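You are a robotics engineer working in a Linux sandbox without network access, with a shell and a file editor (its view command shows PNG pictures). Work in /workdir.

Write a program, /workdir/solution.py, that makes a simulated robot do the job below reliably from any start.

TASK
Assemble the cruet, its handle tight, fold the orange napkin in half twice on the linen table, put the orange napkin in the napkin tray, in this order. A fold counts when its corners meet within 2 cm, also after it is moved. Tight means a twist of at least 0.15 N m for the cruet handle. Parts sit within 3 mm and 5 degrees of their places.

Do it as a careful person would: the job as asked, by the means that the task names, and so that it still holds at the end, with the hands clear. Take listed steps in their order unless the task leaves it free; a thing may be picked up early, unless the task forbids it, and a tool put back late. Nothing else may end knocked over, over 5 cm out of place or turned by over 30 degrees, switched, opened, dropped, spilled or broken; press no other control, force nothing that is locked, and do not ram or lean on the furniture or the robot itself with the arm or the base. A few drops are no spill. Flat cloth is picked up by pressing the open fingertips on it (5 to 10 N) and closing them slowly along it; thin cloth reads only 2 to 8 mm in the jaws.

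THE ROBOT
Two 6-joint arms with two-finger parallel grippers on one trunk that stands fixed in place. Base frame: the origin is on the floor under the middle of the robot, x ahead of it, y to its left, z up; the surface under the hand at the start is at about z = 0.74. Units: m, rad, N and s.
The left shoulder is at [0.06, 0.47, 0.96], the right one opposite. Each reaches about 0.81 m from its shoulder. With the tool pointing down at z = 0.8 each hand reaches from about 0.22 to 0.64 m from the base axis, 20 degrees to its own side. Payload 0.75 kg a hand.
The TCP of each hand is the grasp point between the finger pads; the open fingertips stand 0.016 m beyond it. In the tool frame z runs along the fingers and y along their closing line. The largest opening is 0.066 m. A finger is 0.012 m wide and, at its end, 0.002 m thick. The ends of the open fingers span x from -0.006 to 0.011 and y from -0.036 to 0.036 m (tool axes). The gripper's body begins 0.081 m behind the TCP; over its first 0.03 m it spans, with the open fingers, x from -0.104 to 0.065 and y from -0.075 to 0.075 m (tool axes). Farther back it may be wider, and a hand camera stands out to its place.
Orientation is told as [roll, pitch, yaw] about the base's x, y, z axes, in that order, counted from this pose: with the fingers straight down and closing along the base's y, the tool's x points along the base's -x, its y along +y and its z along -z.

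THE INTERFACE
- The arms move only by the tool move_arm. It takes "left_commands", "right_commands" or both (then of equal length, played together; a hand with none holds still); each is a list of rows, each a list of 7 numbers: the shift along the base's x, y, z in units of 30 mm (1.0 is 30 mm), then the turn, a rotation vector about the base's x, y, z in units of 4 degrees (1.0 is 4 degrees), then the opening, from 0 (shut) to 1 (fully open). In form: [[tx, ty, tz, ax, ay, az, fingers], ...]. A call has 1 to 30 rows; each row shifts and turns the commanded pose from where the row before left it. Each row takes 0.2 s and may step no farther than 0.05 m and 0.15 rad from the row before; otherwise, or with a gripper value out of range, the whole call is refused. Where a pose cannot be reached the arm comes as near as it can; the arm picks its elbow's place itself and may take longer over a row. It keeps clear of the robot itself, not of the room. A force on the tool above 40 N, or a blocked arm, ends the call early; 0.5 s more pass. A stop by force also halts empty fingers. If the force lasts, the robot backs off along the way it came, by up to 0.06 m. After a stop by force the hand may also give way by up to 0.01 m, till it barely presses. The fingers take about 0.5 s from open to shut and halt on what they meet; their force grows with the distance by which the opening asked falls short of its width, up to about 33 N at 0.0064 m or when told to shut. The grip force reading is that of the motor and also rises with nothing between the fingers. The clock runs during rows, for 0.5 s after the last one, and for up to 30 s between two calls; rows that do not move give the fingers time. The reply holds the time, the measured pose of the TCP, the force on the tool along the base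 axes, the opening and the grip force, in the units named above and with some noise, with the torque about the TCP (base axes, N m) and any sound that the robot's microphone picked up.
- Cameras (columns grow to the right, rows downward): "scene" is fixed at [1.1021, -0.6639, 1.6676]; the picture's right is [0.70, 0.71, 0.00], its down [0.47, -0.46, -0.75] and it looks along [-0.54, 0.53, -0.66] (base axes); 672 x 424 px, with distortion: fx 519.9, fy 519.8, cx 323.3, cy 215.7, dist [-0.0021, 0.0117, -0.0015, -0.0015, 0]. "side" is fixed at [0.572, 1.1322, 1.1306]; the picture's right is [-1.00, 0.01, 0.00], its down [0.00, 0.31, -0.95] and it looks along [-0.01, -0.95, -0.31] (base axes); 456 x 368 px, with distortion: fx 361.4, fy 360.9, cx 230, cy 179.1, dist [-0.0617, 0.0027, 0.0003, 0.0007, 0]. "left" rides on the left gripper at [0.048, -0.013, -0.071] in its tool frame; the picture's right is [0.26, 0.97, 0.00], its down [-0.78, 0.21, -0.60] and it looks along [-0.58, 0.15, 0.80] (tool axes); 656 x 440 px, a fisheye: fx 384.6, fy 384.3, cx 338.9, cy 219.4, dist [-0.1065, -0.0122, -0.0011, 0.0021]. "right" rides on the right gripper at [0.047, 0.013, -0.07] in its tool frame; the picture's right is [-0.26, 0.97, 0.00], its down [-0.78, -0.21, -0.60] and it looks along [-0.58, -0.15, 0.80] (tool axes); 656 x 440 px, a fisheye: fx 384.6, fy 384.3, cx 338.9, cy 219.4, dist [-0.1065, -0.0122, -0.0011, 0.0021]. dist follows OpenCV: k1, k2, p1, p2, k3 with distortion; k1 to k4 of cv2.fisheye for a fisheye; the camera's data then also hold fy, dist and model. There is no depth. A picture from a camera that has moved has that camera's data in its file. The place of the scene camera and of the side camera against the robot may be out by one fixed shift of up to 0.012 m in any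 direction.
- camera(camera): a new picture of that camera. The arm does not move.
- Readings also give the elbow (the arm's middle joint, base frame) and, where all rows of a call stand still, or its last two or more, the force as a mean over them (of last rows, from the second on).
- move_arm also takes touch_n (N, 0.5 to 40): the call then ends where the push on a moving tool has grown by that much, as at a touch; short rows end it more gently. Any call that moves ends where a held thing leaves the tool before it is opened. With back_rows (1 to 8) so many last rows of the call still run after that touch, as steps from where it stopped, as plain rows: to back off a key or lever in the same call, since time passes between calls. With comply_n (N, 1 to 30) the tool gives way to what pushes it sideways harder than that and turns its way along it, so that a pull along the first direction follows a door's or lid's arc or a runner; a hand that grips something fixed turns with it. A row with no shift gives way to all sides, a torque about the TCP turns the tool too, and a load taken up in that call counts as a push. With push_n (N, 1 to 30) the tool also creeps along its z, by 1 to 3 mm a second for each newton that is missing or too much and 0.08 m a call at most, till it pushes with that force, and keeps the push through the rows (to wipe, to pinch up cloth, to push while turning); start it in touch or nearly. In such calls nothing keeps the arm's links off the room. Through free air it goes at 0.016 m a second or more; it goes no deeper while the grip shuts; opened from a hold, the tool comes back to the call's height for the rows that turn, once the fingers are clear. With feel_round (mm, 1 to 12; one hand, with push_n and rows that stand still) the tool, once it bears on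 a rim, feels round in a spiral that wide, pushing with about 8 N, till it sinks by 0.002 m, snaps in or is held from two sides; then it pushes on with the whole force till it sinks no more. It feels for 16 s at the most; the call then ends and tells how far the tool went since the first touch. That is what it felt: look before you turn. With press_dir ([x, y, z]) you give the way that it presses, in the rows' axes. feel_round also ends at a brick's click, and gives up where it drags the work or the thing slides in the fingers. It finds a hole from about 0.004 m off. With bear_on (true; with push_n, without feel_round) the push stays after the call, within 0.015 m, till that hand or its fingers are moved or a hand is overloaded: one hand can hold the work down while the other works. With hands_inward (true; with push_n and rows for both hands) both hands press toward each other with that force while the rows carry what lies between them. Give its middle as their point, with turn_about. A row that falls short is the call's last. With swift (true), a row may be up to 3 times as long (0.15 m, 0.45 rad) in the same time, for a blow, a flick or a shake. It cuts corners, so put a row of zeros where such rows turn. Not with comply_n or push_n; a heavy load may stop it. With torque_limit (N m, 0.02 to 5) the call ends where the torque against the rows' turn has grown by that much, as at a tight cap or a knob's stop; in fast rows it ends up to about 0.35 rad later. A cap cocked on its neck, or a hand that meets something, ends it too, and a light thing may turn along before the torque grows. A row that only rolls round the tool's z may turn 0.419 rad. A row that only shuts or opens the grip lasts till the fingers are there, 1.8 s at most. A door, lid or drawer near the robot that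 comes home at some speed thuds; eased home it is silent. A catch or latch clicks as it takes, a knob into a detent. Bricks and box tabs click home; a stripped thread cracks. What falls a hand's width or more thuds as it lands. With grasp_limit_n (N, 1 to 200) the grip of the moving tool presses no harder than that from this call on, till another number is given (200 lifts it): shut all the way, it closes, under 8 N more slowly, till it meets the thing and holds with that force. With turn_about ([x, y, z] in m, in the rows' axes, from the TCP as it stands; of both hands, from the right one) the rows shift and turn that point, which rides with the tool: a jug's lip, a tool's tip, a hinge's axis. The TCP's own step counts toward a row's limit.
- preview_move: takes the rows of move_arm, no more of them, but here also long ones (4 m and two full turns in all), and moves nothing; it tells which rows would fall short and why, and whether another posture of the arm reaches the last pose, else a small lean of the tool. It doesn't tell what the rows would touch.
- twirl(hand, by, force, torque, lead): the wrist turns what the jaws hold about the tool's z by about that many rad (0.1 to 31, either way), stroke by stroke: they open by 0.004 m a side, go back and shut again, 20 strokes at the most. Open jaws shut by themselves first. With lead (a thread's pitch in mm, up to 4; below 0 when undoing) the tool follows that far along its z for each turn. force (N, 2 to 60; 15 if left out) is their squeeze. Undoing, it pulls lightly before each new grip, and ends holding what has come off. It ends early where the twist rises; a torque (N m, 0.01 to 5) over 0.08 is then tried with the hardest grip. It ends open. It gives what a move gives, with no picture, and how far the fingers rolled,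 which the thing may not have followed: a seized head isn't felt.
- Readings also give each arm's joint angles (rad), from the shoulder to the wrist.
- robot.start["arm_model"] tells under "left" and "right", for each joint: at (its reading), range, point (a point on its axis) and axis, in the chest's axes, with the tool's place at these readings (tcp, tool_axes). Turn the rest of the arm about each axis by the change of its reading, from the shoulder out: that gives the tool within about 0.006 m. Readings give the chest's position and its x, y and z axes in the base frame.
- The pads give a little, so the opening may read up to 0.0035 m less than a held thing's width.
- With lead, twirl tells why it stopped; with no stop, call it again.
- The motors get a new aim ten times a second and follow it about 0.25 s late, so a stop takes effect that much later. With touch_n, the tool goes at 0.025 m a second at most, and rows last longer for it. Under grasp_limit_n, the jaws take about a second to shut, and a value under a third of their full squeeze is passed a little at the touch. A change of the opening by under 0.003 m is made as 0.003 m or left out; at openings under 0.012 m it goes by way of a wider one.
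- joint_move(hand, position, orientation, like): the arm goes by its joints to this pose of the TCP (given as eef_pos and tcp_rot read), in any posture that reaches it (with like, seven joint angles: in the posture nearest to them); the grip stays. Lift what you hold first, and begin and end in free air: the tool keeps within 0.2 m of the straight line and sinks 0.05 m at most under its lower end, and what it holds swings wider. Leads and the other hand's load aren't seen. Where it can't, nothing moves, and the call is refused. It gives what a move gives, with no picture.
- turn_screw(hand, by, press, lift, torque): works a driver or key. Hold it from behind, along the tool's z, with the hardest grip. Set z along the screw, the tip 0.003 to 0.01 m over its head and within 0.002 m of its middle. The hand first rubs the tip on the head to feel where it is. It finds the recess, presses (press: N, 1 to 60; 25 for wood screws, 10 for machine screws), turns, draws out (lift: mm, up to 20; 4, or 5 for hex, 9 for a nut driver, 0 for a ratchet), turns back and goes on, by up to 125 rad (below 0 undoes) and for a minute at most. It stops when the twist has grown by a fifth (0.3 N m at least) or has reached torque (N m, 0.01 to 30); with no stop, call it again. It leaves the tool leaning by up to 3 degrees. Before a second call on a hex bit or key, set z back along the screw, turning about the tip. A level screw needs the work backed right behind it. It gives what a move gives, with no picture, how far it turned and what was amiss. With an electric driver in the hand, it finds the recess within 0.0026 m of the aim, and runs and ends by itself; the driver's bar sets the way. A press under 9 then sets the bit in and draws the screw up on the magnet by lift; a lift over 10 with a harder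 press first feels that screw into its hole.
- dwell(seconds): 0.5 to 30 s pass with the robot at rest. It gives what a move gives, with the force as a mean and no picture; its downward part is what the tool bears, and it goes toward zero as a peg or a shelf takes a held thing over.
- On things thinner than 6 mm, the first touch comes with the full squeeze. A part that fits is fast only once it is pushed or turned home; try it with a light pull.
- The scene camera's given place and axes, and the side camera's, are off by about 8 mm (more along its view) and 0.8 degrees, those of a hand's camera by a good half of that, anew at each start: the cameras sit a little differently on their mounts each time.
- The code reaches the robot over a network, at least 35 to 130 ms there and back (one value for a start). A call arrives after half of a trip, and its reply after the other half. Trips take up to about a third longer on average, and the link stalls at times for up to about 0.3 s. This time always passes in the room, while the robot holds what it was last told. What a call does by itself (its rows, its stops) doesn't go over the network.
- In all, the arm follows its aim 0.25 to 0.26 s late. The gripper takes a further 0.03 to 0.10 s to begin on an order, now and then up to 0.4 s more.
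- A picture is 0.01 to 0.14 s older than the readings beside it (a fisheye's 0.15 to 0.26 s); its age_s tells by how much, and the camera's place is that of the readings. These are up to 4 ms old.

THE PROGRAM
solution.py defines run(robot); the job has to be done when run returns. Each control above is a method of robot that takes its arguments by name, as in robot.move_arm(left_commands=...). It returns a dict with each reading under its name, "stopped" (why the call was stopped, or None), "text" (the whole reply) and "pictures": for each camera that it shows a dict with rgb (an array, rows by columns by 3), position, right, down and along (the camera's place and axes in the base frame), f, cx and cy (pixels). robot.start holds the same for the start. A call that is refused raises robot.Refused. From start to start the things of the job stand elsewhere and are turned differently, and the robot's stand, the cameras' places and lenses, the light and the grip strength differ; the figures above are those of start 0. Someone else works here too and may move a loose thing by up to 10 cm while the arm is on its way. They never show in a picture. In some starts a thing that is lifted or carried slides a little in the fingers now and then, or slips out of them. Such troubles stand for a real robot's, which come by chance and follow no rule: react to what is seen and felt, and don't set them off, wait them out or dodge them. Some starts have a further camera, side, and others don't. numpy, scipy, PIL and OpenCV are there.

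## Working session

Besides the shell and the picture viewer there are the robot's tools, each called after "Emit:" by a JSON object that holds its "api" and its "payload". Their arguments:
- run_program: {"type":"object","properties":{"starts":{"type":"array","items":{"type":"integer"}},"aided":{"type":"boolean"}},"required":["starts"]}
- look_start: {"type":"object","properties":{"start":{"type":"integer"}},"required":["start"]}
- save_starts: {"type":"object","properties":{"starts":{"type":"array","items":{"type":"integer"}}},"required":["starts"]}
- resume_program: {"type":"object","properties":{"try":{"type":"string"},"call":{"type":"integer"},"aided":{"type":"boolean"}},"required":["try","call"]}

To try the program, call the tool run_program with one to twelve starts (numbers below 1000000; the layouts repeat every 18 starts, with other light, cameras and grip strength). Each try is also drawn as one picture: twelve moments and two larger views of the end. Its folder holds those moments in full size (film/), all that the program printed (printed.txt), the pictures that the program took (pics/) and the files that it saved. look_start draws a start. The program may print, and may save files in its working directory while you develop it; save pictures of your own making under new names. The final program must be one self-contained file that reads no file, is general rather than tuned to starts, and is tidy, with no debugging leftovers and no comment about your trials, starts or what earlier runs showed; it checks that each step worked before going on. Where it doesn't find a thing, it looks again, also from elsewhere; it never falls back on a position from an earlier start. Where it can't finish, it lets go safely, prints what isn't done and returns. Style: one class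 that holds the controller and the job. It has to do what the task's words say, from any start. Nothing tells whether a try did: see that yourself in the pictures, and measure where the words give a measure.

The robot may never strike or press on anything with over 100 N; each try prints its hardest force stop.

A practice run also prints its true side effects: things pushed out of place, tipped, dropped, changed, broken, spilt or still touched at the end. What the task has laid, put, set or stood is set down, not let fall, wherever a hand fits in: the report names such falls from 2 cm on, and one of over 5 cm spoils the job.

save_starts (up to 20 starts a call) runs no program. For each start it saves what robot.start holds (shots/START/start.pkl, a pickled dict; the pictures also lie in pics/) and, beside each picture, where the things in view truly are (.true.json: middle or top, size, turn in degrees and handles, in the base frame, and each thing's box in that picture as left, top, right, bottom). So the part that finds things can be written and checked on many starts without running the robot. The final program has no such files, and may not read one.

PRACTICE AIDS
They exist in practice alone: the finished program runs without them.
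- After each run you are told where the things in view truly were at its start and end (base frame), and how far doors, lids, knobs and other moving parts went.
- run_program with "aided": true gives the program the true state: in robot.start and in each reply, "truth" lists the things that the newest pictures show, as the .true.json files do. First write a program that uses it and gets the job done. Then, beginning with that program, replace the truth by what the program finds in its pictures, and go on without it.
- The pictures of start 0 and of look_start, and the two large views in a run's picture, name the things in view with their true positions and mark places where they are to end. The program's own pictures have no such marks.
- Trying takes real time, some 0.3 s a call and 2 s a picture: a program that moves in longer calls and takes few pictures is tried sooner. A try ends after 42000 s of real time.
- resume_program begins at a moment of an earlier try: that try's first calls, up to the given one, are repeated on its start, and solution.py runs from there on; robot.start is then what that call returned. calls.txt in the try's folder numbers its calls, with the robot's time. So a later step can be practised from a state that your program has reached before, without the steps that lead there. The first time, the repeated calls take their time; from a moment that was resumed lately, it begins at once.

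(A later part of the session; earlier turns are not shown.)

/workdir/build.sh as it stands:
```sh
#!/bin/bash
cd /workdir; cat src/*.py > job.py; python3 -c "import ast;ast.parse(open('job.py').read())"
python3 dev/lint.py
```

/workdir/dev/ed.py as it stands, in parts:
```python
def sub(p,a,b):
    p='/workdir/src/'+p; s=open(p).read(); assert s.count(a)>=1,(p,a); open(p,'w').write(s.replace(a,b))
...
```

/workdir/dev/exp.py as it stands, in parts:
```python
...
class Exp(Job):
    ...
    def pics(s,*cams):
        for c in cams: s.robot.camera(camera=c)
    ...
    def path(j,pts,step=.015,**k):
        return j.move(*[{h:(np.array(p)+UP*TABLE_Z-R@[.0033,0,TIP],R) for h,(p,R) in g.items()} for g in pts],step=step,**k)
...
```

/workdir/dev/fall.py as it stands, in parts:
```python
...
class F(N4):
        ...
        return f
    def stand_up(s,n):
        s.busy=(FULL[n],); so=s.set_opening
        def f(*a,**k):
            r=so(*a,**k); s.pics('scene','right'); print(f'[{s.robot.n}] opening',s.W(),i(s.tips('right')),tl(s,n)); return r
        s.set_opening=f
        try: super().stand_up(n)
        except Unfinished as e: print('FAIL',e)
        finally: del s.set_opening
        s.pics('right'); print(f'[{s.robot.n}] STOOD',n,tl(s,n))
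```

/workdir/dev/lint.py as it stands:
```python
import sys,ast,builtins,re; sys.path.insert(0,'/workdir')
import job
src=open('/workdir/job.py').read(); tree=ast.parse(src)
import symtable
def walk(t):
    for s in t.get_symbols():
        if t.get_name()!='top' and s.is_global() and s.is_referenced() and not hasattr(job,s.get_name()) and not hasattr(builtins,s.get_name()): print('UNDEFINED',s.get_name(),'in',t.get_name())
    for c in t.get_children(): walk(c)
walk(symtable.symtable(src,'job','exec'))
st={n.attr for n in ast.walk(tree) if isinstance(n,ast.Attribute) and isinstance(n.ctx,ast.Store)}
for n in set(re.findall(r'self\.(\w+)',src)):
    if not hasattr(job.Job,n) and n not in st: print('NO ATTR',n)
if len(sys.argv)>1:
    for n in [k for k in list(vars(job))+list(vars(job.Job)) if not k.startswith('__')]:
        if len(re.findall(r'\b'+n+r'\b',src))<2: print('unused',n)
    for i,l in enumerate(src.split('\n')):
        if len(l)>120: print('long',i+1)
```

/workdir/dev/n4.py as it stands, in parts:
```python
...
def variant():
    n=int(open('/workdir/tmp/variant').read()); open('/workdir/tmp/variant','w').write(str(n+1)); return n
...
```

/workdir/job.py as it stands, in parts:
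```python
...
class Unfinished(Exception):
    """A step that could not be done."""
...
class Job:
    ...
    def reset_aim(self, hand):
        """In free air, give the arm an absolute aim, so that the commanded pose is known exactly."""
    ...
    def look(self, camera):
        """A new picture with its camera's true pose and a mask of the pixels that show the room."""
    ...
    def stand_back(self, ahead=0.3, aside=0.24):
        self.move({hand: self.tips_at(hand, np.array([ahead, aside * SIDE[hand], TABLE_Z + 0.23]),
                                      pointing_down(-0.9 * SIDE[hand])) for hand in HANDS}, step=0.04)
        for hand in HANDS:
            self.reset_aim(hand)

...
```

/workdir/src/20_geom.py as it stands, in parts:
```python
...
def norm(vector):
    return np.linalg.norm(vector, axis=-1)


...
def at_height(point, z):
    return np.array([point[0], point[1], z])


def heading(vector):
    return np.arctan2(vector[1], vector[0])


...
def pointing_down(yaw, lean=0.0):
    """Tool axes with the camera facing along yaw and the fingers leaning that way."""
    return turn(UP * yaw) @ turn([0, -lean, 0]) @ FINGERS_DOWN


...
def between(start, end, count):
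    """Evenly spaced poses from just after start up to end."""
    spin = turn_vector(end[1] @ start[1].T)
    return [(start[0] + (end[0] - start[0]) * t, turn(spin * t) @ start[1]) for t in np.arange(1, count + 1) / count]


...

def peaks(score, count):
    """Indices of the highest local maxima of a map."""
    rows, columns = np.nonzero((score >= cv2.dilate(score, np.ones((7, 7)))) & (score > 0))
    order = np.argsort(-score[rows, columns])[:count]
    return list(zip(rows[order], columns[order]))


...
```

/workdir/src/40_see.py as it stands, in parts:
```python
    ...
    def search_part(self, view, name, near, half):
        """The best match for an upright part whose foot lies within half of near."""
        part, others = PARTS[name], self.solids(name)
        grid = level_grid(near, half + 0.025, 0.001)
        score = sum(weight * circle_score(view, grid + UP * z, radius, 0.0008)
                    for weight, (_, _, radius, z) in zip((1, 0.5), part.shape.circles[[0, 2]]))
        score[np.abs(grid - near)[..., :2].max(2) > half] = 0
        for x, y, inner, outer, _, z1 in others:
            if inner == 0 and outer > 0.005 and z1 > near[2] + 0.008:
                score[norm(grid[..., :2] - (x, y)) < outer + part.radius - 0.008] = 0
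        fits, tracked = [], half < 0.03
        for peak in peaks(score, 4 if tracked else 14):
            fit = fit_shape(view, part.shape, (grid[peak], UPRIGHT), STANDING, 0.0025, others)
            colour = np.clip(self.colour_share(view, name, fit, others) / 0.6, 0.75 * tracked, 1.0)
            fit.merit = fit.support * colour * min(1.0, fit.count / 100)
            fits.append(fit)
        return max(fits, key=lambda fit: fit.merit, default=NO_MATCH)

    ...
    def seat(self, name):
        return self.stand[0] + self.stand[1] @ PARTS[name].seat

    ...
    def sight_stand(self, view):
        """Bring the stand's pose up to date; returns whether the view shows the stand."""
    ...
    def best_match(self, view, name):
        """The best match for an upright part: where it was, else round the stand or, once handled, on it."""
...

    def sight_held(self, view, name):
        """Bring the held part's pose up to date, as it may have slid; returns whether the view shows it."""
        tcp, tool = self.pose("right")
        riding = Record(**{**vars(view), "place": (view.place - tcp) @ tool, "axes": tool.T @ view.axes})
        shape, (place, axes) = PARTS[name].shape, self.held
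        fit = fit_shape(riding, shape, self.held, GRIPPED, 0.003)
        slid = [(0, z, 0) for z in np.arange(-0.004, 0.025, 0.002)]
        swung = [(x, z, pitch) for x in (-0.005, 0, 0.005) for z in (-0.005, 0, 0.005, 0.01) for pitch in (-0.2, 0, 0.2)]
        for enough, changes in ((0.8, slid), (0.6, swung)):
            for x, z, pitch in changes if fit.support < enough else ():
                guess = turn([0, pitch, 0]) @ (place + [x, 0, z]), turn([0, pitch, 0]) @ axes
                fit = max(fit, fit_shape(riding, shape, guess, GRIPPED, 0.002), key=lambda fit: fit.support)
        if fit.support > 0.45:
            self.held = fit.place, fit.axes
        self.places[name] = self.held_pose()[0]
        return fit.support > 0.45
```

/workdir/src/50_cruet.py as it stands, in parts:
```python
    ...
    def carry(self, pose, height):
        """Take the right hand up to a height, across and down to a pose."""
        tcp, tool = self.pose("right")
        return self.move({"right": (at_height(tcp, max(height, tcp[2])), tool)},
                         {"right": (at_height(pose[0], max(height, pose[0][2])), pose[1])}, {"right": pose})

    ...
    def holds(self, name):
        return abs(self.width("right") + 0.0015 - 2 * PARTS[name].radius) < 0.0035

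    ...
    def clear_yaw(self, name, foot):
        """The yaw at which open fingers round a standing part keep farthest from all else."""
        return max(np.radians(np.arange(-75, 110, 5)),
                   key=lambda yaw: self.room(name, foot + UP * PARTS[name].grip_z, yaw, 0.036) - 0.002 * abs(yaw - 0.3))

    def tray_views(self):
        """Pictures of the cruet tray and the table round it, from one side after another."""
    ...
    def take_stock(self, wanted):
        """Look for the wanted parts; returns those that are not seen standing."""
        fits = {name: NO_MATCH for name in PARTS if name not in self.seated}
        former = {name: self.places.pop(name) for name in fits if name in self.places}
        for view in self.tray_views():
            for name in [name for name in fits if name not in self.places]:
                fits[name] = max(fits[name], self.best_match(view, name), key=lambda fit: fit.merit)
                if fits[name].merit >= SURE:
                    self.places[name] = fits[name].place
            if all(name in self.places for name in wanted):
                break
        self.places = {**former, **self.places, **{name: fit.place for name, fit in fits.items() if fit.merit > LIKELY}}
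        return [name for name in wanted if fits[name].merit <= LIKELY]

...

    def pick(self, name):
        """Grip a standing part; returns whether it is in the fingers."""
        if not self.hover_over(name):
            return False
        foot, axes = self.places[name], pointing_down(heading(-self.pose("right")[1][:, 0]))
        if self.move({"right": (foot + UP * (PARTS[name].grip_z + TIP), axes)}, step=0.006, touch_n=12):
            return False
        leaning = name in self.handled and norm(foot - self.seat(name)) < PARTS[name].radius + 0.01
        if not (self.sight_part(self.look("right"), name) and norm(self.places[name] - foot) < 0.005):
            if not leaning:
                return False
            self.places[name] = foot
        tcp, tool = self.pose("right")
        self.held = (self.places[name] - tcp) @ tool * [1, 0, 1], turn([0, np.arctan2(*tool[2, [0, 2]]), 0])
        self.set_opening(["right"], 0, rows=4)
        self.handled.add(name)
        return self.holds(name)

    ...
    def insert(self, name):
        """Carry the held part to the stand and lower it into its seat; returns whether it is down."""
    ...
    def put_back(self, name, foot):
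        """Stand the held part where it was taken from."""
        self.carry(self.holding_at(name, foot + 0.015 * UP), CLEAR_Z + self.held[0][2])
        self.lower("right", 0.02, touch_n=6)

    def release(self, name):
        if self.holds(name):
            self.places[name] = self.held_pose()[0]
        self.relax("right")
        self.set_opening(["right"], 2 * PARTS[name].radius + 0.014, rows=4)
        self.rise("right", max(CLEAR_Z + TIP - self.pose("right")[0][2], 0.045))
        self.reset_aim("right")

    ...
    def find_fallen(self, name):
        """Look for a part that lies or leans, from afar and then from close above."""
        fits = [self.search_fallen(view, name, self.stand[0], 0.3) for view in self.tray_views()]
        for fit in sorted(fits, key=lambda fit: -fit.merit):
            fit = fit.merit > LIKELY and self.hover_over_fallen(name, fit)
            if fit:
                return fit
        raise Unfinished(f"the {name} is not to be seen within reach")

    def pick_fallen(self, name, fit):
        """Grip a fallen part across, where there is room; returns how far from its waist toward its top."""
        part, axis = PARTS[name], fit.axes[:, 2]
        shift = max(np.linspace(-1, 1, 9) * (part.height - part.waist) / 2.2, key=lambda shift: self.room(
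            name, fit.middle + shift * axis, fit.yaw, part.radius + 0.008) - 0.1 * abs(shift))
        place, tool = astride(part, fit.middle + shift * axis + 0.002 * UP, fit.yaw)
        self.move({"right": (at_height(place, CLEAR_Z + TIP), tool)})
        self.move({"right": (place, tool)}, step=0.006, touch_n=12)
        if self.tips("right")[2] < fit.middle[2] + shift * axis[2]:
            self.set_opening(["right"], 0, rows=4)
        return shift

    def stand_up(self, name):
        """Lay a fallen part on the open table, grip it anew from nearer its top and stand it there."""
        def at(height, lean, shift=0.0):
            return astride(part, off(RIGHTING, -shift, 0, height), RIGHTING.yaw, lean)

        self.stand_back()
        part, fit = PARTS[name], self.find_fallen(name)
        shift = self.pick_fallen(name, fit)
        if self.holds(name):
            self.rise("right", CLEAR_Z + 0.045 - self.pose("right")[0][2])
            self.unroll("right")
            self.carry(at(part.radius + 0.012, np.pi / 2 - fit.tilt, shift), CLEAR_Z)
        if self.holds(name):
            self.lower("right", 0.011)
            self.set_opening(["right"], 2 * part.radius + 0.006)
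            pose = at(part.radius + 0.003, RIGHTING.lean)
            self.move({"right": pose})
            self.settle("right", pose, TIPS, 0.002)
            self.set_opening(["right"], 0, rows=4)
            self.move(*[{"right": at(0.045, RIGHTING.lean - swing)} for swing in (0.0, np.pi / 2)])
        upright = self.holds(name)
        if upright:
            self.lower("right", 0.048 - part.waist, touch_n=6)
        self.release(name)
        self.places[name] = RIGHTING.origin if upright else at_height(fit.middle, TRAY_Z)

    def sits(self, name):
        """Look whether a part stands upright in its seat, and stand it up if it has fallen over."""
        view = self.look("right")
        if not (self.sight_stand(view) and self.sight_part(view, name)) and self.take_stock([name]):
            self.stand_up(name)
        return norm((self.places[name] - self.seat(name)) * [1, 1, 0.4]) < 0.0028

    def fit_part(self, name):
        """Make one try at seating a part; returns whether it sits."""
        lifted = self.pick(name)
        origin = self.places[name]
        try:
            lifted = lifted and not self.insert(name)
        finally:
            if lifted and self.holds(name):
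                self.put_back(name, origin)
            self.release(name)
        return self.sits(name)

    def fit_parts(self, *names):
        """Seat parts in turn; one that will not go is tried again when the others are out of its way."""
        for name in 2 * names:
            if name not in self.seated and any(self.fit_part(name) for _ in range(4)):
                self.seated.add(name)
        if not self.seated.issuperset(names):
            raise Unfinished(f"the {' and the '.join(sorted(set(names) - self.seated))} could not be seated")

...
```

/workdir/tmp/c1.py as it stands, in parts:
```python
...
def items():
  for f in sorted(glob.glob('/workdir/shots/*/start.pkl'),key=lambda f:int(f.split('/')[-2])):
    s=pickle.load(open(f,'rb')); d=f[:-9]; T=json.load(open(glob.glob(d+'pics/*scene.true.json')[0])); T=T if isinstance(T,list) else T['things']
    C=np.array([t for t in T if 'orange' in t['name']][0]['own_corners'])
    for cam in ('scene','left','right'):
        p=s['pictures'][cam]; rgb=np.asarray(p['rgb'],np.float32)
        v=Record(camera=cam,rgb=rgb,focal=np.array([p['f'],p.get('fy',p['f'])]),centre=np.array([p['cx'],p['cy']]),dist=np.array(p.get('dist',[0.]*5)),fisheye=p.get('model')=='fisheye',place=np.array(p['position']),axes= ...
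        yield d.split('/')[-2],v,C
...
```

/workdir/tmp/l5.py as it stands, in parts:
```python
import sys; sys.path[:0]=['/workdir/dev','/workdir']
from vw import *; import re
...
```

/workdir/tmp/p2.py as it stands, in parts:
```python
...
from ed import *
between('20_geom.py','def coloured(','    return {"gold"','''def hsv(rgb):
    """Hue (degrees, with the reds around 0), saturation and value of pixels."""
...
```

View /workdir/tmp/m.png

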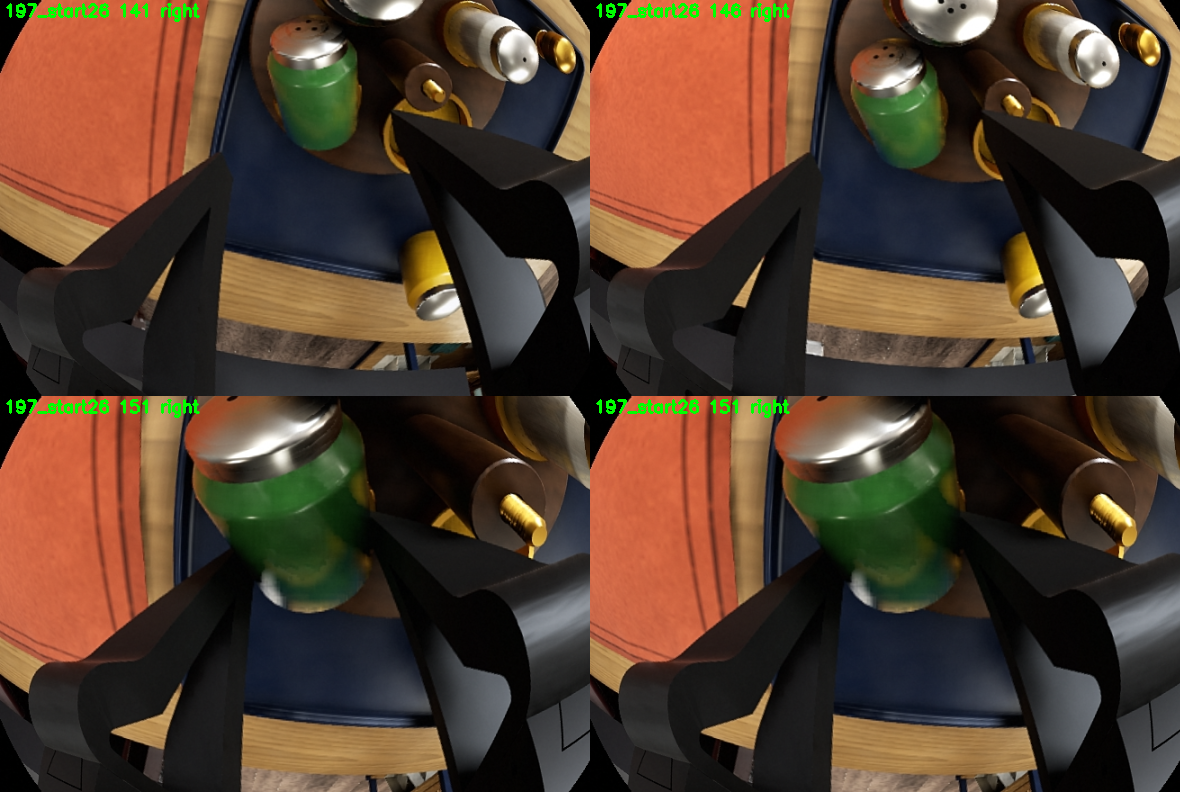

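```bash
cd /workdir && cat src/30_control.py; cat dev/ed.py
```

```text
class Job:
    """The controller of both arms and the steps of the job."""

    def __init__(self, robot):
        self.robot = robot
        self.reading = robot.start
        self.arms = {hand: self.arm_record(hand) for hand in HANDS}
        self.stand = None             # pose of the cruet stand
        self.places = {}              # foot of each part where it was last seen
        self.handled = set()          # the parts that have been in the hand
        self.seated = set()           # the parts that are on the stand
        self.sightings = []           # views with the pixels of landmarks in them
        self.marks = {}               # where each landmark lies
        self.scene_error = np.zeros(6)
        self.held = None              # pose of the part in the right hand, in the tool frame
        self.napkin = None            # its outline where it was last seen
        self.taken = {}               # the pose in which each hand last shut on the napkin
        self.span = 0.0               # between the fingertips that hold the napkin's hem
        self.bites = cycle(BITES)     # how the fold is scooped up next
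        self.grips = {}               # how each hand holds its corner

    # ---- Arms ----

    def arm_record(self, hand):
        start = self.robot.start
        model, chest = start["arm_model"][hand], np.array(start["chest position"])
        chain = Record(rest=np.array(model["at"])[JOINTS], points=np.array(model["point"])[JOINTS] + chest,
                       axes=unit(np.array(model["axis"])[JOINTS]), tcp=np.array(model["tcp"]) + chest,
                       tool=turn(turn_vector(np.array(model["tool_axes"]).T)))
        arm = Record(read=chain, true=chain, skew=np.zeros(3), senses=np.zeros(6), aim=self.read_pose(hand),
                     opening=OPENING, ranges=np.array(model["range"])[JOINTS])
        picture = start["pictures"][hand]
        tcp, tool = arm.aim
        arm.mount = (tool.T @ (picture["position"] - tcp), tool.T @ self.camera_axes(picture))
        return arm

    def read_pose(self, hand):
        return (np.array(self.reading[hand + "_eef_pos"]),
                Rotation.from_euler("xyz", self.reading[hand + "_tcp_rot"]).as_matrix() @ FINGERS_DOWN)

    def angles(self, hand):
        return inverse(self.arms[hand].read, self.read_pose(hand), np.array(self.reading[hand + "_joint angles"])[JOINTS])

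    def pose(self, hand):
        """Where the tool truly is."""
        return forward(self.arms[hand].true, self.angles(hand))[:2]

    def tips(self, hand):
        place, tool = self.pose(hand)
        return place + tool @ TIPS

    def reaches(self, hand, pose):
        arm = self.arms[hand]
        if overreach(arm.true, pose, 0.98).any():
            return False
        angles = inverse(arm.true, pose, self.angles(hand))
        return np.minimum(angles - arm.ranges[:, 0], arm.ranges[:, 1] - angles).min() > 0.025

    def tips_at(self, hand, place, tool, axis=None):
        """The pose with the fingertips at a place; to reach it the tool leans about an axis, or its closing line."""
        axis = tool[:, 1] if axis is None else axis
        tools = [turn(lean * axis) @ tool for lean in sorted(np.arange(-35, 36) * 0.04, key=abs)]
        poses = [(place - leaning @ TIPS, leaning) for leaning in tools if leaning[2, 2] < -0.7]
        return next((pose for pose in poses if self.reaches(hand, pose)),
                    min(poses, key=lambda pose: norm(overreach(self.arms[hand].true, pose, 0.9))))

    def width(self, hand):
        return self.reading[hand + "_grip_width"]

    def send(self, aims, **options):
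        """Play commanded poses, one a row, in as many calls as it takes; returns why it stopped early, if it did."""
        for first in range(0, max(map(len, aims.values())), 30):
            stopped = self.play({hand: poses[first:first + 30] for hand, poses in aims.items()}, **options)
            if stopped:
                return stopped
        return None

    def play(self, aims, openings=(), **options):
        """One call of move_arm, keeping track of the pose and the opening that each hand is left aiming at."""
        passed = {hand: [self.arms[hand].aim] for hand in aims}
        for hand, poses in aims.items():
            arm, rows = self.arms[hand], []
            for row, (place, tool) in enumerate(poses):
                arm.opening = openings[row] if row < len(openings) else arm.opening
                shift, spin = place - arm.aim[0], turn_vector(tool @ arm.aim[1].T)
                shift, spin = shift / max(1, norm(shift) / 0.049), spin / max(1, norm(spin) / 0.148)
                rows.append([*map(float, shift / 0.03), *map(float, spin / np.radians(4)), float(arm.opening / OPENING)])
                arm.aim = arm.aim[0] + shift, turn(spin) @ arm.aim[1]
                passed[hand].append(arm.aim)
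            options[hand + "_commands"] = rows
        self.reading = self.robot.move_arm(**options)
        stopped = self.reading["stopped"] or "".join(self.reading["text"].partition("out of reach")[1:]).split("\n")[0]
        for hand in aims if stopped else ():
            arm, (place, tool) = self.arms[hand], self.read_pose(hand)
            if "row's line" in stopped or not self.reading["stopped"]:
                row = int(re.search(r"rows? (\d+)", stopped)[1])
                start, end = passed[hand][row - 1:row + 1]
                way = unit(end[0] - start[0]) * (norm(end[0] - start[0]) > 1e-6)
                arm.aim = end[0] + way * ((place - end[0]) @ way), end[1]
            else:
                arm.aim = place, tool
        return stopped

    def follow(self, paths, rest=1, **options):
        """Lead the hands through true poses, one a row, with their joints' sag and friction made up for."""
        aims = {}
        for hand, path in paths.items():
            arm, angles, aims[hand] = self.arms[hand], self.angles(hand), []
            for pose in path:
                wanted = inverse(arm.true, pose, angles)
                arm.senses = np.clip(arm.senses + (wanted - angles) / 0.001, -1, 1)
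                angles = wanted
                led = np.clip(angles + joint_lead(arm.read, angles, arm.senses), *(arm.ranges + [0.025, -0.025]).T)
                aims[hand].append(forward(arm.read, led)[:2])
            aims[hand] += aims[hand][-1:] * rest
        return self.send(aims, **options)

    def move(self, *goals, step=0.025, **options):
        """Move in straight lines through goals, each a dict of a true pose for every hand that takes part."""
        paths = {hand: [self.pose(hand)] for hand in goals[0]}
        for goal in goals:
            count = max(max(norm(goal[hand][0] - path[-1][0]) / step,
                            norm(turn_vector(goal[hand][1] @ path[-1][1].T)) / 0.11) for hand, path in paths.items())
            for hand, path in paths.items():
                path += between(path[-1], goal[hand], int(count) + 1)
        return self.follow({hand: path[1:] for hand, path in paths.items()}, **options)

    def settle(self, hand, pose, point, within=0.0006):
        """Come down on a pose in the same way again and again, aiming off by the last miss of a point of the tool."""
        arm, (place, axes) = self.arms[hand], pose
        angles = inverse(arm.true, pose, self.angles(hand))
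        arm.senses = np.where(inverse(arm.true, (place - 0.01 * UP, axes), angles) < angles, -1.0, 1.0)
        for attempt in range(8):
            angles = inverse(arm.true, (place, axes), angles)
            back = angles + joint_lead(arm.read, angles, -arm.senses) - 0.006 * arm.senses
            ahead = angles + joint_lead(arm.read, angles, arm.senses)
            self.send({hand: [forward(arm.read, back + (ahead - back) * t)[:2] for t in (0, 0, 0.6, 0.85, 1, 1)]})
            tcp, tool = self.pose(hand)
            miss = pose[0] - tcp + (pose[1] - tool) @ point
            if norm(miss * [1, 1, 0.3]) < within + 0.00005 * attempt:
                break
            place = place + miss / min(attempt + 1.3, 3)

    def lower(self, hand, depth, step=0.002, **options):
        """Shift the aim truly straight down, so that the joints keep their lead."""
        arm = self.arms[hand]
        aim = inverse(arm.read, arm.aim, self.angles(hand))
        tcp, tool = forward(arm.true, aim)[:2]
        path = between((tcp, tool), (tcp - depth * UP, tool), min(int(abs(depth) / step) + 1, 29))
        return self.send({hand: [forward(arm.read, inverse(arm.true, pose, aim))[:2] for pose in path + path[-1:]]},
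                         **options)

    def roll(self, hand, angle, step, **options):
        """Turn the wrist alone, clockwise as the tool sees it."""
        place, tool = self.arms[hand].aim
        turns = np.linspace(0, angle, int(abs(angle) / step) + 2)[1:]
        return self.send({hand: [(place, tool @ turn(UP * a)) for a in turns]}, **options)

    def unroll(self, hand):
        """Turn the wrist to the middle of its range."""
        self.roll(hand, -self.angles(hand)[5], 0.145)

    def relax(self, hand):
        """Take the lead for friction out of the aim, so that the arm stays put when shaken."""
        arm, angles = self.arms[hand], self.angles(hand)
        arm.senses = np.zeros(6)
        self.send({hand: [forward(arm.read, angles + joint_lead(arm.read, angles, arm.senses))[:2]]})

    def stay(self, hands, rows, **options):
        return self.send({hand: [self.arms[hand].aim] * rows for hand in hands}, **options)

    def set_opening(self, hands, opening, rows=3, **options):
        for hand in hands:
            self.arms[hand].opening = min(opening, OPENING)
        return self.stay(hands, rows, **options)

    def reset_aim(self, hand):
        """In free air, give the arm an absolute aim, so that the commanded pose is known exactly."""
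        place, tool = self.read_pose(hand)
        place = place + 0.01 * UP
        try:
            self.reading = self.robot.joint_move(hand=hand, position=place.tolist(),
                                                 orientation=list(self.reading[hand + "_tcp_rot"]),
                                                 like=list(self.reading[hand + "_joint angles"]))
        except self.robot.Refused:
            return
        self.arms[hand].aim = place, tool

    # ---- Cameras ----

    @staticmethod
    def camera_axes(picture):
        return turn(turn_vector(np.array([picture["right"], picture["down"], picture["along"]]).T))

    def look(self, camera):
        """A new picture with its camera's true pose and a mask of the pixels that show the room."""
        picture = self.robot.camera(camera=camera)["pictures"][camera]
        rgb = np.asarray(picture["rgb"], np.float32)
        view = Record(camera=camera, rgb=rgb, image=cv2.GaussianBlur(255 * (rgb / 255) ** 0.75, (0, 0), 0.7),
                      focal=np.array([picture["f"], picture.get("fy", picture["f"])]),
                      centre=np.array([picture["cx"], picture["cy"]]), dist=np.array(picture.get("dist", [0.0] * 5)),
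                      fisheye=picture.get("model") == "fisheye",
                      given=(np.array(picture["position"]), self.camera_axes(picture)))
        free = np.zeros(rgb.shape[:2], np.float32)
        free[1:-1, 1:-1] = 1
        if camera in HANDS:
            view.angles = self.angles(camera)
            view.place, view.axes = self.arms[camera].mount
            for side in (-1, 1):
                for block in (FINGER_BLOCKS + [0, self.width(camera) / 2, 0]) * [1, side, 1]:
                    cloud = np.linspace(block[:, None], block[None], 6).reshape(-1, 3)
                    cv2.fillConvexPoly(free, cv2.convexHull(project(view, cloud).astype(np.int32)), 0)
        view.free = cv2.erode(free, np.ones((7, 7)))
        return self.located(view)

    def located(self, view):
        """The view with its camera's pose as the calibration now has it."""
        if view.camera in HANDS:
            arm = self.arms[view.camera]
            tcp, tool = forward(arm.true, view.angles)[:2]
            skewed = tool @ turn(arm.skew)
            view.place, view.axes = tcp + TIP * tool[:, 2] + skewed @ (arm.mount[0] - TIP * UP), skewed @ arm.mount[1]
        else:
            view.place, view.axes = view.given[0] + self.scene_error[:3], turn(self.scene_error[3:]) @ view.given[1]
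        return view

    def calibrate_camera(self, hand):
        """Find the hand camera's place on the tool from the dark fingers' edges; returns the share that fits."""
        arm, view = self.arms[hand], self.look(hand)
        view.place, view.axes = arm.mount
        points, tangents = [], []
        for side in (-1, 1):
            for start, end in (FINGER_EDGES + [0, self.width(hand) / 2, 0]) * [1, side, 1]:
                points.append(np.linspace(start, end, 22)[1:-1])
                tangents.append(np.tile((end - start) * side, (20, 1)))
        points, tangents = np.vstack(points), np.vstack(tangents)
        normals = edge_normals(view, points, tangents)[1]
        ticks = np.arange(-0.016, 0.0161, 0.001)
        shifts = np.stack(np.meshgrid(ticks, ticks[4:-4], ticks), -1).reshape(-1, 1, 3)
        pixels = project(view, points[::3] - shifts)
        light = np.log(cv2.GaussianBlur(view.rgb.max(2), (0, 0), 1.5) + 20)
        contrast = sample(light, pixels + 4 * normals[::3]) - sample(light, pixels - 4 * normals[::3])
        shift = shifts[np.clip(contrast, -0.8, 0.8).sum(1).argmax(), 0]
        for reach in (6, 3, 2):
            pixels, normals = edge_normals(view, points - shift, tangents)
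            offsets, strength = find_edges(view.image, pixels, normals, reach, np.full((len(pixels), 3), -0.5))
            targets, good = pixels + normals * offsets[:, None], strength > 10
            fit = least_squares(lambda s: ((project(view, points - s) - targets) * normals).sum(1) * good, shift,
                                loss="soft_l1", f_scale=0.4, x_scale=0.001)
            shift = fit.x
        share = np.mean(good & (np.abs(fit.fun) < 1.2))
        if share > 0.6:
            arm.mount = arm.mount[0] + shift, arm.mount[1]
        return share

    def note_marks(self, view, marks):
        """Keep the pixels at which a view shows landmarks."""
        if marks:
            self.marks.update(marks)
            self.sightings.append((view, list(marks), project(view, list(marks.values()))))

    def calibrate_arms(self):
        """Fit the arms' and cameras' errors to all landmarks seen; returns the share of sightings that agree."""
        doubt, names = np.r_[ARM_DOUBT, ARM_DOUBT, SCENE_DOUBT], list(self.marks)

        def misses(values):
            *arm_errors, self.scene_error = np.split(values[:len(doubt)] * doubt, [len(ARM_DOUBT), -6])
            for arm, errors in zip(self.arms.values(), arm_errors):
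                arm.true, arm.skew = with_errors(arm.read, errors), errors[-3:]
            for name, place in zip(names, values[len(doubt):].reshape(-1, 2) / 100):
                self.marks[name] = at_height(place, self.marks[name][2])
            return np.concatenate([(project(self.located(view), [self.marks[name] for name in seen]) - pixels).ravel()
                                   for view, seen, pixels in self.sightings])

        def costs(values, scale):
            miss = misses(values)
            return np.r_[2 * np.sign(miss) * scale * np.sqrt(np.log1p((miss / scale) ** 2)), values[:len(doubt)]]

        values = np.r_[np.zeros(len(doubt)), np.ravel([self.marks[name][:2] for name in names]) * 100]
        for scale in (20.0, 1.5):
            values = least_squares(costs, values, args=(scale,), max_nfev=25).x
        return np.mean(np.abs(misses(values)) < 2)

def sub(p,a,b):
    p='/workdir/src/'+p; s=open(p).read(); assert s.count(a)>=1,(p,a); open(p,'w').write(s.replace(a,b))
def between(p,a,b,new):
    p='/workdir/src/'+p; s=open(p).read(); i=s.index(a); k=s.index(b,i+1) if b else len(s); open(p,'w').write(s[:i]+new+s[k:])
```

```bash
cd /workdir && grep -n "best_match\|sight_part\|take_stock\|\.sits(" src/*.py dev/tr.py dev/fall.py | cut -c1-160; grep -n "def stand_back" -A12 src/70_napkin.py src/60_napkin_see.py; grep -n "def set_down" -A22 src/70_napkin.py
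```

```text
src/40_see.py:120:    def best_match(self, view, name):
src/40_see.py:132:    def sight_part(self, view, name):
src/40_see.py:134:        fit = self.best_match(view, name)
src/50_cruet.py:40:    def take_stock(self, wanted):
src/50_cruet.py:46:                fits[name] = max(fits[name], self.best_match(view, name), key=lambda fit: fit.merit)
src/50_cruet.py:62:            if self.sight_part(self.look("right"), name):
src/50_cruet.py:65:            elif self.take_stock([name]):
src/50_cruet.py:77:        if not (self.sight_part(self.look("right"), name) and norm(self.places[name] - foot) < 0.005):
src/50_cruet.py:225:        if not (self.sight_stand(view) and self.sight_part(view, name)) and self.take_stock([name]):
src/50_cruet.py:239:        return self.sits(name)
src/50_cruet.py:295:        missing = self.take_stock(PARTS)
dev/tr.py:47:traced('pick',lambda s,n:f'w{s.width("right")} {short(s.lastfit)}'); traced('insert',lambda s,n:mm(s.held_pose()[0]-s.seat(n))); traced('put_back')
src/60_napkin_see.py:3:    def stand_back(self, ahead=0.3, aside=0.24):
src/60_napkin_see.py-4-        self.move({hand: self.tips_at(hand, np.array([ahead, aside * SIDE[hand], TABLE_Z + 0.23]),
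src/60_napkin_see.py-5-                                      pointing_down(-0.9 * SIDE[hand])) for hand in HANDS}, step=0.04)
src/60_napkin_see.py-6-        for hand in HANDS:
src/60_napkin_see.py-7-            self.reset_aim(hand)
src/60_napkin_see.py-8-
src/60_napkin_see.py-9-    def overviews(self):
src/60_napkin_see.py-10-        """Pictures of the table from all cameras, with the hands somewhere else each time."""
src/60_napkin_see.py-11-        for spot in ((0.3, 0.24), (0.26, 0.4), (0.4, 0.45)):
src/60_napkin_see.py-12-            self.stand_back(*spot)
src/60_napkin_see.py-13-            yield [self.look(camera) for camera in ("scene", *HANDS)]
src/60_napkin_see.py-14-
src/60_napkin_see.py-15-    def find_napkin(self, shape):
147:    def set_down(self):
148-        """Take what the hands hold of the napkin back to where they took it, let it go and draw the hands out."""
149-        poses = {hand: (place + 0.025 * UP, tool) for hand, (place, tool) in self.taken.items()
150-                 if self.arms[hand].opening == 0 and self.holds_cloth(hand)}
151-        for hand in set(HANDS) - set(poses):
152-            self.draw_out(hand)
153-        if poses:
154-            self.move(poses, step=0.015)
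155-            self.set_opening(poses, 0.055)
156-        for hand in poses:
157-            self.draw_out(hand)
158-
159-    def draw_out(self, hand):
160-        self.lift_off([hand], -0.045 * at_height(self.pose(hand)[1][:, 2], 0))
161-
162-    # ---- Folding the napkin ----
163-
164-    def slide_napkin(self, hem):
165-        """Draw the open napkin by its leading half until its near hem lies where both hands can slip under it."""
166-        def at(hand, frame, height):
167-            spot = off(frame, 0.255 if shift[0] > -0.015 else 0.06, 0.135 * SIDE[hand], height)
168-            return self.tips_at(hand, spot, pointing_down(heading(self.outward(hand, spot))))
169-
```

```bash
cd /workdir && cat > tmp/p.py <<'E'
import sys; sys.path.insert(0,'/workdir/dev')
from ed import *
between('40_see.py','    def best_match(','    def sight_held(','''    def best_match(self, view, name):
        """The best match for an upright part round the stand or, once it has been handled, on it."""
        centre = self.stand[0]
        searches = [(centre - 0.001 * UP, 0.3)]
        if name in self.handled:
            searches += [(self.seat(name), 0.01)] + [(centre + UP * z, STAND_RADIUS) for z in (0.012, RING_Z)]
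        return best(self.search_part(view, name, near, half) for near, half in searches)

    def sight_part(self, view, name):
        """Bring an upright part's place up to date; returns whether the view shows it about where it was."""
        fit = self.search_part(view, name, self.places[name], 0.02)
        if fit.merit > LIKELY:
            self.places[name] = fit.place
        return fit.merit > LIKELY

''')
sub('40_see.py','return max(fits, key=lambda fit: fit.merit, default=NO_MATCH)','return best(fits)')
sub('20_geom.py','def peaks(score, count):','''def best(fits):
    return max(fits, key=lambda fit: fit.merit, default=NO_MATCH)


def peaks(score, count):''')
sub('20_geom.py','def heading(vector):','''def apart(one, other):
    """The distance between two places seen from above, where height is known least well."""
    return norm((one - other) * [1, 1, 0.4])


def heading(vector):''')
s=open('/workdir/src/20_geom.py').read()
between('50_cruet.py','    def take_stock(','    def pick(self','''    def take_stock(self, wanted):
        """Look for the loose parts; returns whether two views agree on where each wanted one stands."""
        fits = {name: [] for name in PARTS if name not in self.seated}
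        for view in self.tray_views():
            for name, earlier in list(fits.items()):
                fit = self.best_match(view, name)
                if fit.merit > LIKELY:
                    fit.offset = fit.place - self.stand[0]
                    if any(fit.merit + old.merit > 2 * SURE and apart(fit.offset, old.offset) < 0.004 for old in earlier):
                        self.places[name] = fit.place
                        del fits[name]
                    earlier.append(fit)
            if fits.keys().isdisjoint(wanted):
                return True
        self.places.update({name: best(fits[name]).place for name in wanted if fits.get(name)})
        return False

    def hover_over(self, name):
        """Bring the open fingers over a part; returns whether they find it there."""
        part = PARTS[name]
        self.arms["right"].opening = min(OPENING, 2 * part.radius + 0.022)
        for _ in range(3):
            foot = self.places[name]
            height = max(CLEAR_Z, foot[2] + part.height + 0.013) + TIP
            self.carry((at_height(foot, height), pointing_down(self.clear_yaw(name, foot))), height + 0.01)
            if not self.sight_part(self.look("right"), name):
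                break
            if norm(self.places[name] - foot) < 0.006:
                return True
        return False

''')
sub('50_cruet.py','''                self.places.pop(name)
''','')
sub('50_cruet.py','''        """Look for a part that lies or leans, from afar and then from close above."""
''','''        """Look for a part that lies or leans, from afar and then from close above; None if it is not seen so."""
        self.stand_back()
''')
sub('50_cruet.py','''        raise Unfinished(f"the {name} is not to be seen within reach")''','''        return None''')
sub('50_cruet.py','(part.height - part.waist) / 2.2','(part.height - part.waist) / 2.9')
sub('50_cruet.py','def stand_up(self, name):','def stand_up(self, name, fit):')
sub('50_cruet.py','''        self.stand_back()
        part, fit = PARTS[name], self.find_fallen(name)
        shift = self.pick_fallen(name, fit)
''','''        part, shift = PARTS[name], self.pick_fallen(name, fit)
''')
between('50_cruet.py','    def sits(self','    def fit_parts(','''    def sits(self, name):
        return apart(self.places[name], self.seat(name)) < 0.0028

    def fit_part(self, name):
        """Make one try at seating a part, and stand it up if it has fallen over; returns whether it is seen to sit."""
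        lifted, origin, down = self.pick(name), self.places[name], False
        try:
            down = lifted and self.insert(name)
        finally:
            if lifted and not down and self.holds(name):
                self.put_back(name, origin)
            self.release(name)
        view = self.look("right")
        if down and self.sight_stand(view) and self.sight_part(view, name) or self.take_stock([name]):
            return self.sits(name)
        fallen = self.find_fallen(name)
        if fallen:
            self.stand_up(name, fallen)
        return False

''')
sub('50_cruet.py','for _ in range(4)):\n                self.seated.add','for _ in range(5)):\n                self.seated.add')
sub('50_cruet.py','''        missing = self.take_stock(PARTS)
''','''        self.take_stock(PARTS)
        missing = [name for name in PARTS if name not in self.places]
''')
E
python3 tmp/p.py; grep -n "\bbest\b" src/*.py | cut -c1-170
```

```text
src/10_head.py:100:# Strokes that screw the handle on; for the last one the pads, which hold best, lie on its knob.
src/20_geom.py:197:    """Offset along each normal to the best edge within reach, and its strength.
src/20_geom.py:209:    best = np.arange(len(pixels)), merit.argmax(1)
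src/20_geom.py:210:    fine = 0.25 * (before[best] - after[best]) / (before[best] - 2 * here[best] + after[best] - 1e-6)
src/20_geom.py:211:    return steps[2:-2][best[1]] + np.clip(fine, -0.5, 0.5), here[best] * (merit[best] > 0)
src/20_geom.py:281:def best(fits):
src/20_geom.py:379:    step, best, path = 0.0015, NO_MATCH, np.array(path)
src/20_geom.py:391:        if merits.max() > best.merit:
src/20_geom.py:392:            best = Record(merit=merits.max(), yaw=yaw, origin=frame.origin + shifts.reshape(-1, 3)[merits.argmax()])
src/20_geom.py:393:    return best if best.merit > 0.25 else None
src/20_geom.py:420:    step, best = 0.002, NO_MATCH
src/20_geom.py:433:        if merits.max() > best.merit:
src/20_geom.py:434:            best = Record(merit=merits.max(), yaw=yaw, origin=grid[half:-half, half:-half].reshape(-1, 3)[merits.argmax()])
src/20_geom.py:435:    return best if best.merit > 0.3 else None
src/40_see.py:33:            best = np.unravel_index(total.argmax(), total.shape)
src/40_see.py:34:            guesses.append((total[best], yaw, grid[best]))
src/40_see.py:60:        """The best match for an upright part whose foot lies within half of near."""
src/40_see.py:75:        return best(fits)
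src/40_see.py:93:        """The best match for a part within half of near that lies on the table, or lies or leans on something."""
src/40_see.py:101:        return best(fits)
src/40_see.py:121:        """The best match for an upright part round the stand or, once it has been handled, on it."""
src/40_see.py:126:        return best(self.search_part(view, name, near, half) for near, half in searches)
src/50_cruet.py:54:        self.places.update({name: best(fits[name]).place for name in wanted if fits.get(name)})
```

```bash
cd /workdir && sed -i 's/\bbest(/likeliest(/g' src/*.py && ./build.sh && python3 dev/lint.py x | tail -30 && sed -i 's/def stand_up(s,n):/def stand_up(s,n,fit):/; s/try: super().stand_up(n)/try: super().stand_up(n,fit)/' dev/fall.py && cat > solution.py <<'E'
import sys; sys.path[:0]=['/workdir/dev']
from fall import *
def run(robot):
    st,n=(('154_start22/fit_part7*','salt'),('178_start26/fit_part90','oregano'))[variant()]
    j=F(robot,st); j.reading=robot.start; j.handled.add(n); j.arms['right'].opening=0; j.reset_aim('right'); j.release(n)
    if not j.take_stock([n]):
        f=j.find_fallen(n)
        if f: j.stand_up(n,f)
    print(any(j.fit_part(n) for _ in range(2))); j.pics('scene')
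E
echo 0 > tmp/variant; cat tmp/whole.py
```

```text
long 93
long 440
long 477
long 573
long 598
long 643
long 688
long 910
long 1026
long 1069
long 1133
long 1482
long 1483
long 1521
long 1550
long 1552
long 1573
long 1633
long 1706
long 1750
long 1753
import sys; sys.path[:0]=['/workdir/dev']
from n4 import *
def run(robot): N4(robot).run()
```

Emit:
{"api": "resume_program", "payload": {"try": "154_start22", "call": 77, "aided": true}}

```text
start 22: the program ran to its end; ended at 342 s after 90 calls; force stops 0; side effects: none; picture: runs/198_start22/film.png
truly, at the start (base frame, m): salt pot middle [0.355, -0.272, 0.775], turned -90.0 degrees; pepper pot middle [0.355, -0.342, 0.775], turned -90.0 degrees; oregano pot middle [0.433, -0.45, 0.775], turned -90.0 degrees; mustard pot middle [0.352, -0.418, 0.775], turned -90.0 degrees; cruet column middle [0.5, -0.45, 0.771], turned -90.0 degrees; cruet handle middle [0.55, -0.42, 0.764], turned -90.0 degrees; orange napkin middle [0.414, -0.021, 0.741], its own corners [[0.21, 0.126, 0.741], [0.27, -0.224, 0.741], [0.616, -0.164, 0.741], [0.558, 0.178, 0.741]], 98% lying open; linen table top [0.545, -0.02, 0.74], turned -90.0 degrees; napkin tray top [0.445, 0.32, 0.745], turned -90.0 degrees; cruet tray middle [0.445, -0.36, 0.746], turned -90.0 degrees; cruet stand middle [0.489, -0.324, 0.783], turned -90.0 degrees; napkin tray middle [0.445, 0.32, 0.755], turned -90.0 degrees
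truly, at the end (base frame, m): salt pot middle [0.521, -0.356, 0.787], turned 19.0 degrees; pepper pot middle [0.522, -0.291, 0.787], turned -110.0 degrees; oregano pot middle [0.433, -0.45, 0.775], turned -90.0 degrees; mustard pot middle [0.352, -0.418, 0.775], turned -90.0 degrees; cruet column middle [0.488, -0.323, 0.783], turned -99.0 degrees; cruet handle middle [0.55, -0.42, 0.764], turned -90.0 degrees; orange napkin middle [0.414, -0.021, 0.741], its own corners [[0.21, 0.126, 0.741], [0.271, -0.224, 0.741], [0.616, -0.164, 0.741], [0.558, 0.178, 0.741]], 98% lying open; linen table top [0.545, -0.02, 0.74], turned -90.0 degrees; napkin tray top [0.445, 0.32, 0.745], turned -90.0 degrees; cruet stand middle [0.488, -0.323, 0.783], turned -90.0 degrees; cruet tray middle [0.445, -0.36, 0.746], turned -90.0 degrees; napkin tray middle [0.445, 0.32, 0.755], turned -90.0 degrees
```

Emit:
{"api": "resume_program", "payload": {"try": "178_start26", "call": 96, "aided": true}}

```text
start 26: the program ran to its end; ended at 376 s after 96 calls; force stops 0; side effects: none; picture: runs/199_start26/film.png
truly, at the start (base frame, m): salt pot middle [0.355, -0.272, 0.775], turned -90.0 degrees; pepper pot middle [0.355, -0.342, 0.775], turned -90.0 degrees; oregano pot middle [0.433, -0.45, 0.775], turned -90.0 degrees; mustard pot middle [0.352, -0.418, 0.775], turned -90.0 degrees; cruet column middle [0.5, -0.45, 0.771], turned -90.0 degrees; cruet handle middle [0.55, -0.42, 0.764], turned -90.0 degrees; orange napkin middle [0.472, -0.046, 0.741], its own corners [[0.296, 0.134, 0.741], [0.296, -0.222, 0.741], [0.647, -0.221, 0.741], [0.647, 0.125, 0.741]], 97% lying open; linen table top [0.545, -0.02, 0.74], turned -90.0 degrees;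 napkin tray top [0.445, 0.32, 0.745], turned -90.0 degrees; cruet stand middle [0.489, -0.324, 0.783], turned -90.0 degrees; cruet tray middle [0.445, -0.36, 0.746], turned -90.0 degrees; napkin tray middle [0.445, 0.32, 0.755], turned -90.0 degrees
truly, at the end (base frame, m): salt pot middle [0.521, -0.355, 0.787], turned -152.0 degrees; pepper pot middle [0.523, -0.289, 0.787], turned -107.0 degrees; oregano pot middle [0.455, -0.287, 0.787], turned -33.0 degrees; mustard pot middle [0.352, -0.418, 0.775], turned -90.0 degrees; cruet column middle [0.488, -0.321, 0.783], turned -96.0 degrees; cruet handle middle [0.55, -0.42, 0.764], turned -90.0 degrees; orange napkin middle [0.472, -0.046, 0.741], its own corners [[0.296, 0.134, 0.741], [0.296, -0.222, 0.741], [0.647, -0.221, 0.741], [0.647, 0.125, 0.741]], 97% lying open; linen table top [0.545, -0.02, 0.74], turned -90.0 degrees; napkin tray top [0.445, 0.32, 0.745], turned -90.0 degrees; cruet stand middle [0.488, -0.321, 0.783], turned -91.0 degrees; cruet tray middle [0.445, -0.36, 0.746], turned -90.0 degrees; napkin tray middle [0.445, 0.32, 0.755], turned -90.0 degrees
```

```bash
cd /workdir && for r in runs/198* runs/199*; do echo == $r; grep -v "sight_held\|SAVED" $r/out.txt | cut -c1-150 | head -30; done; cp tmp/whole.py solution.py; cat tmp/s.sh
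```

```text
== runs/198_start22
[76-92] take_stock -> False 
[115] close 0.79 [465,-140,758] tilt89 yaw-44 true[467,-137,756] tilt91
[120] opening w[659,306] [468,-147,747] true[464,-138,756] tilt90
[127] opening w[659,374] [417,-62,743] true[415,-52,756] tilt91
[132] opening w[659,310] [428,-65,752] true[417,-51,756] tilt91
  !! [133] salt pot (414.0 -53.0 765.0) -> (418.0 -56.0 792.0) 85.0 tilt 2
  ** [134] stopped in row 5 (right hand): the force on the tool changed by as much as was asked; the commanded pose now l
[138] opening w[659,457] [413,-57,780] true[417,-58,772] tilt0
[141] STOOD salt true[417,-58,772] tilt0
[141-146] pick salt -> True w0.0306 fit(416.2 -61.5 740.7) s0.91 n174 c0.00
[154-155] is_down salt 0.757 -> True 
[146-155] insert salt -> True (0.2 0.1 0.3)
[160-160] sits salt -> True seen(-0.2 1.1 0.5) true(-0.3 0.3 0.0) tilt0
[141-160] fit_part salt -> True 
True
== runs/199_start26
[95-111] take_stock -> False 
[135] close 0.64 [467,-283,786] tilt61 yaw-156 true[468,-284,786] tilt62
  ** [137] stopped in row 14 (right hand): the force on the tool changed by as much as was asked; the commanded pose now 
[140] opening w[660,360] [450,-288,773] true[469,-281,786] tilt63
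  !! [143] oregano pot (431.0 -294.0 901.0) -> (414.0 -53.0 775.0) 51.0 tilt 92
[147] opening w[660,429] [434,-68,762] true[416,-55,759] tilt90
[154] opening w[660,357] [428,-64,755] true[415,-56,759] tilt90
  !! [155] oregano pot (414.0 -53.0 763.0) -> (418.0 -53.0 806.0) -6.0 tilt 1
[160] opening w[660,507] [420,-45,784] true[420,-45,772] tilt0
[163] STOOD oregano true[420,-45,772] tilt0
[163-170] pick oregano -> True w0.0357 fit(421.9 -43.4 739.0) s0.93 n188 c0.00
[179-180] is_down oregano 0.755 -> True 
[170-180] insert oregano -> True (0.1 0.4 0.7)
[185-185] sits oregano -> True seen(-0.3 0.6 0.4) true(-0.3 0.1 0.0) tilt0
[163-185] fit_part oregano -> True 
True
#!/bin/bash
# very short report
cd /workdir; for r in "$@"; do for d in runs/${r}*; do echo "== $d" $(grep SAVED $d/out.txt | grep -v "fit_part\|tighten" | awk '{print $2"@"$4}'); grep "##\|FAIL\|\*\*\|!!\|False\|NO FIT\|Error\|Stopped" $d/out.txt | grep -v "!!.*cruet handle\|!!.*orange\|bread\|0.080 -> False\|torque grew\|held[34]\|${SKIP:-zzzz}" | sed "s/\.0\b//g;s/ hand out of reach, approached as far as the arm can/ OOR/;s/out of reach, approached as far as the arm can/OOR/" | sed "s,: row [0-9]* (row [0-9]*: the arm would,,;s,; short by.*,," | cut -c1-120 | head -${HEAD:-12}; done; done
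```

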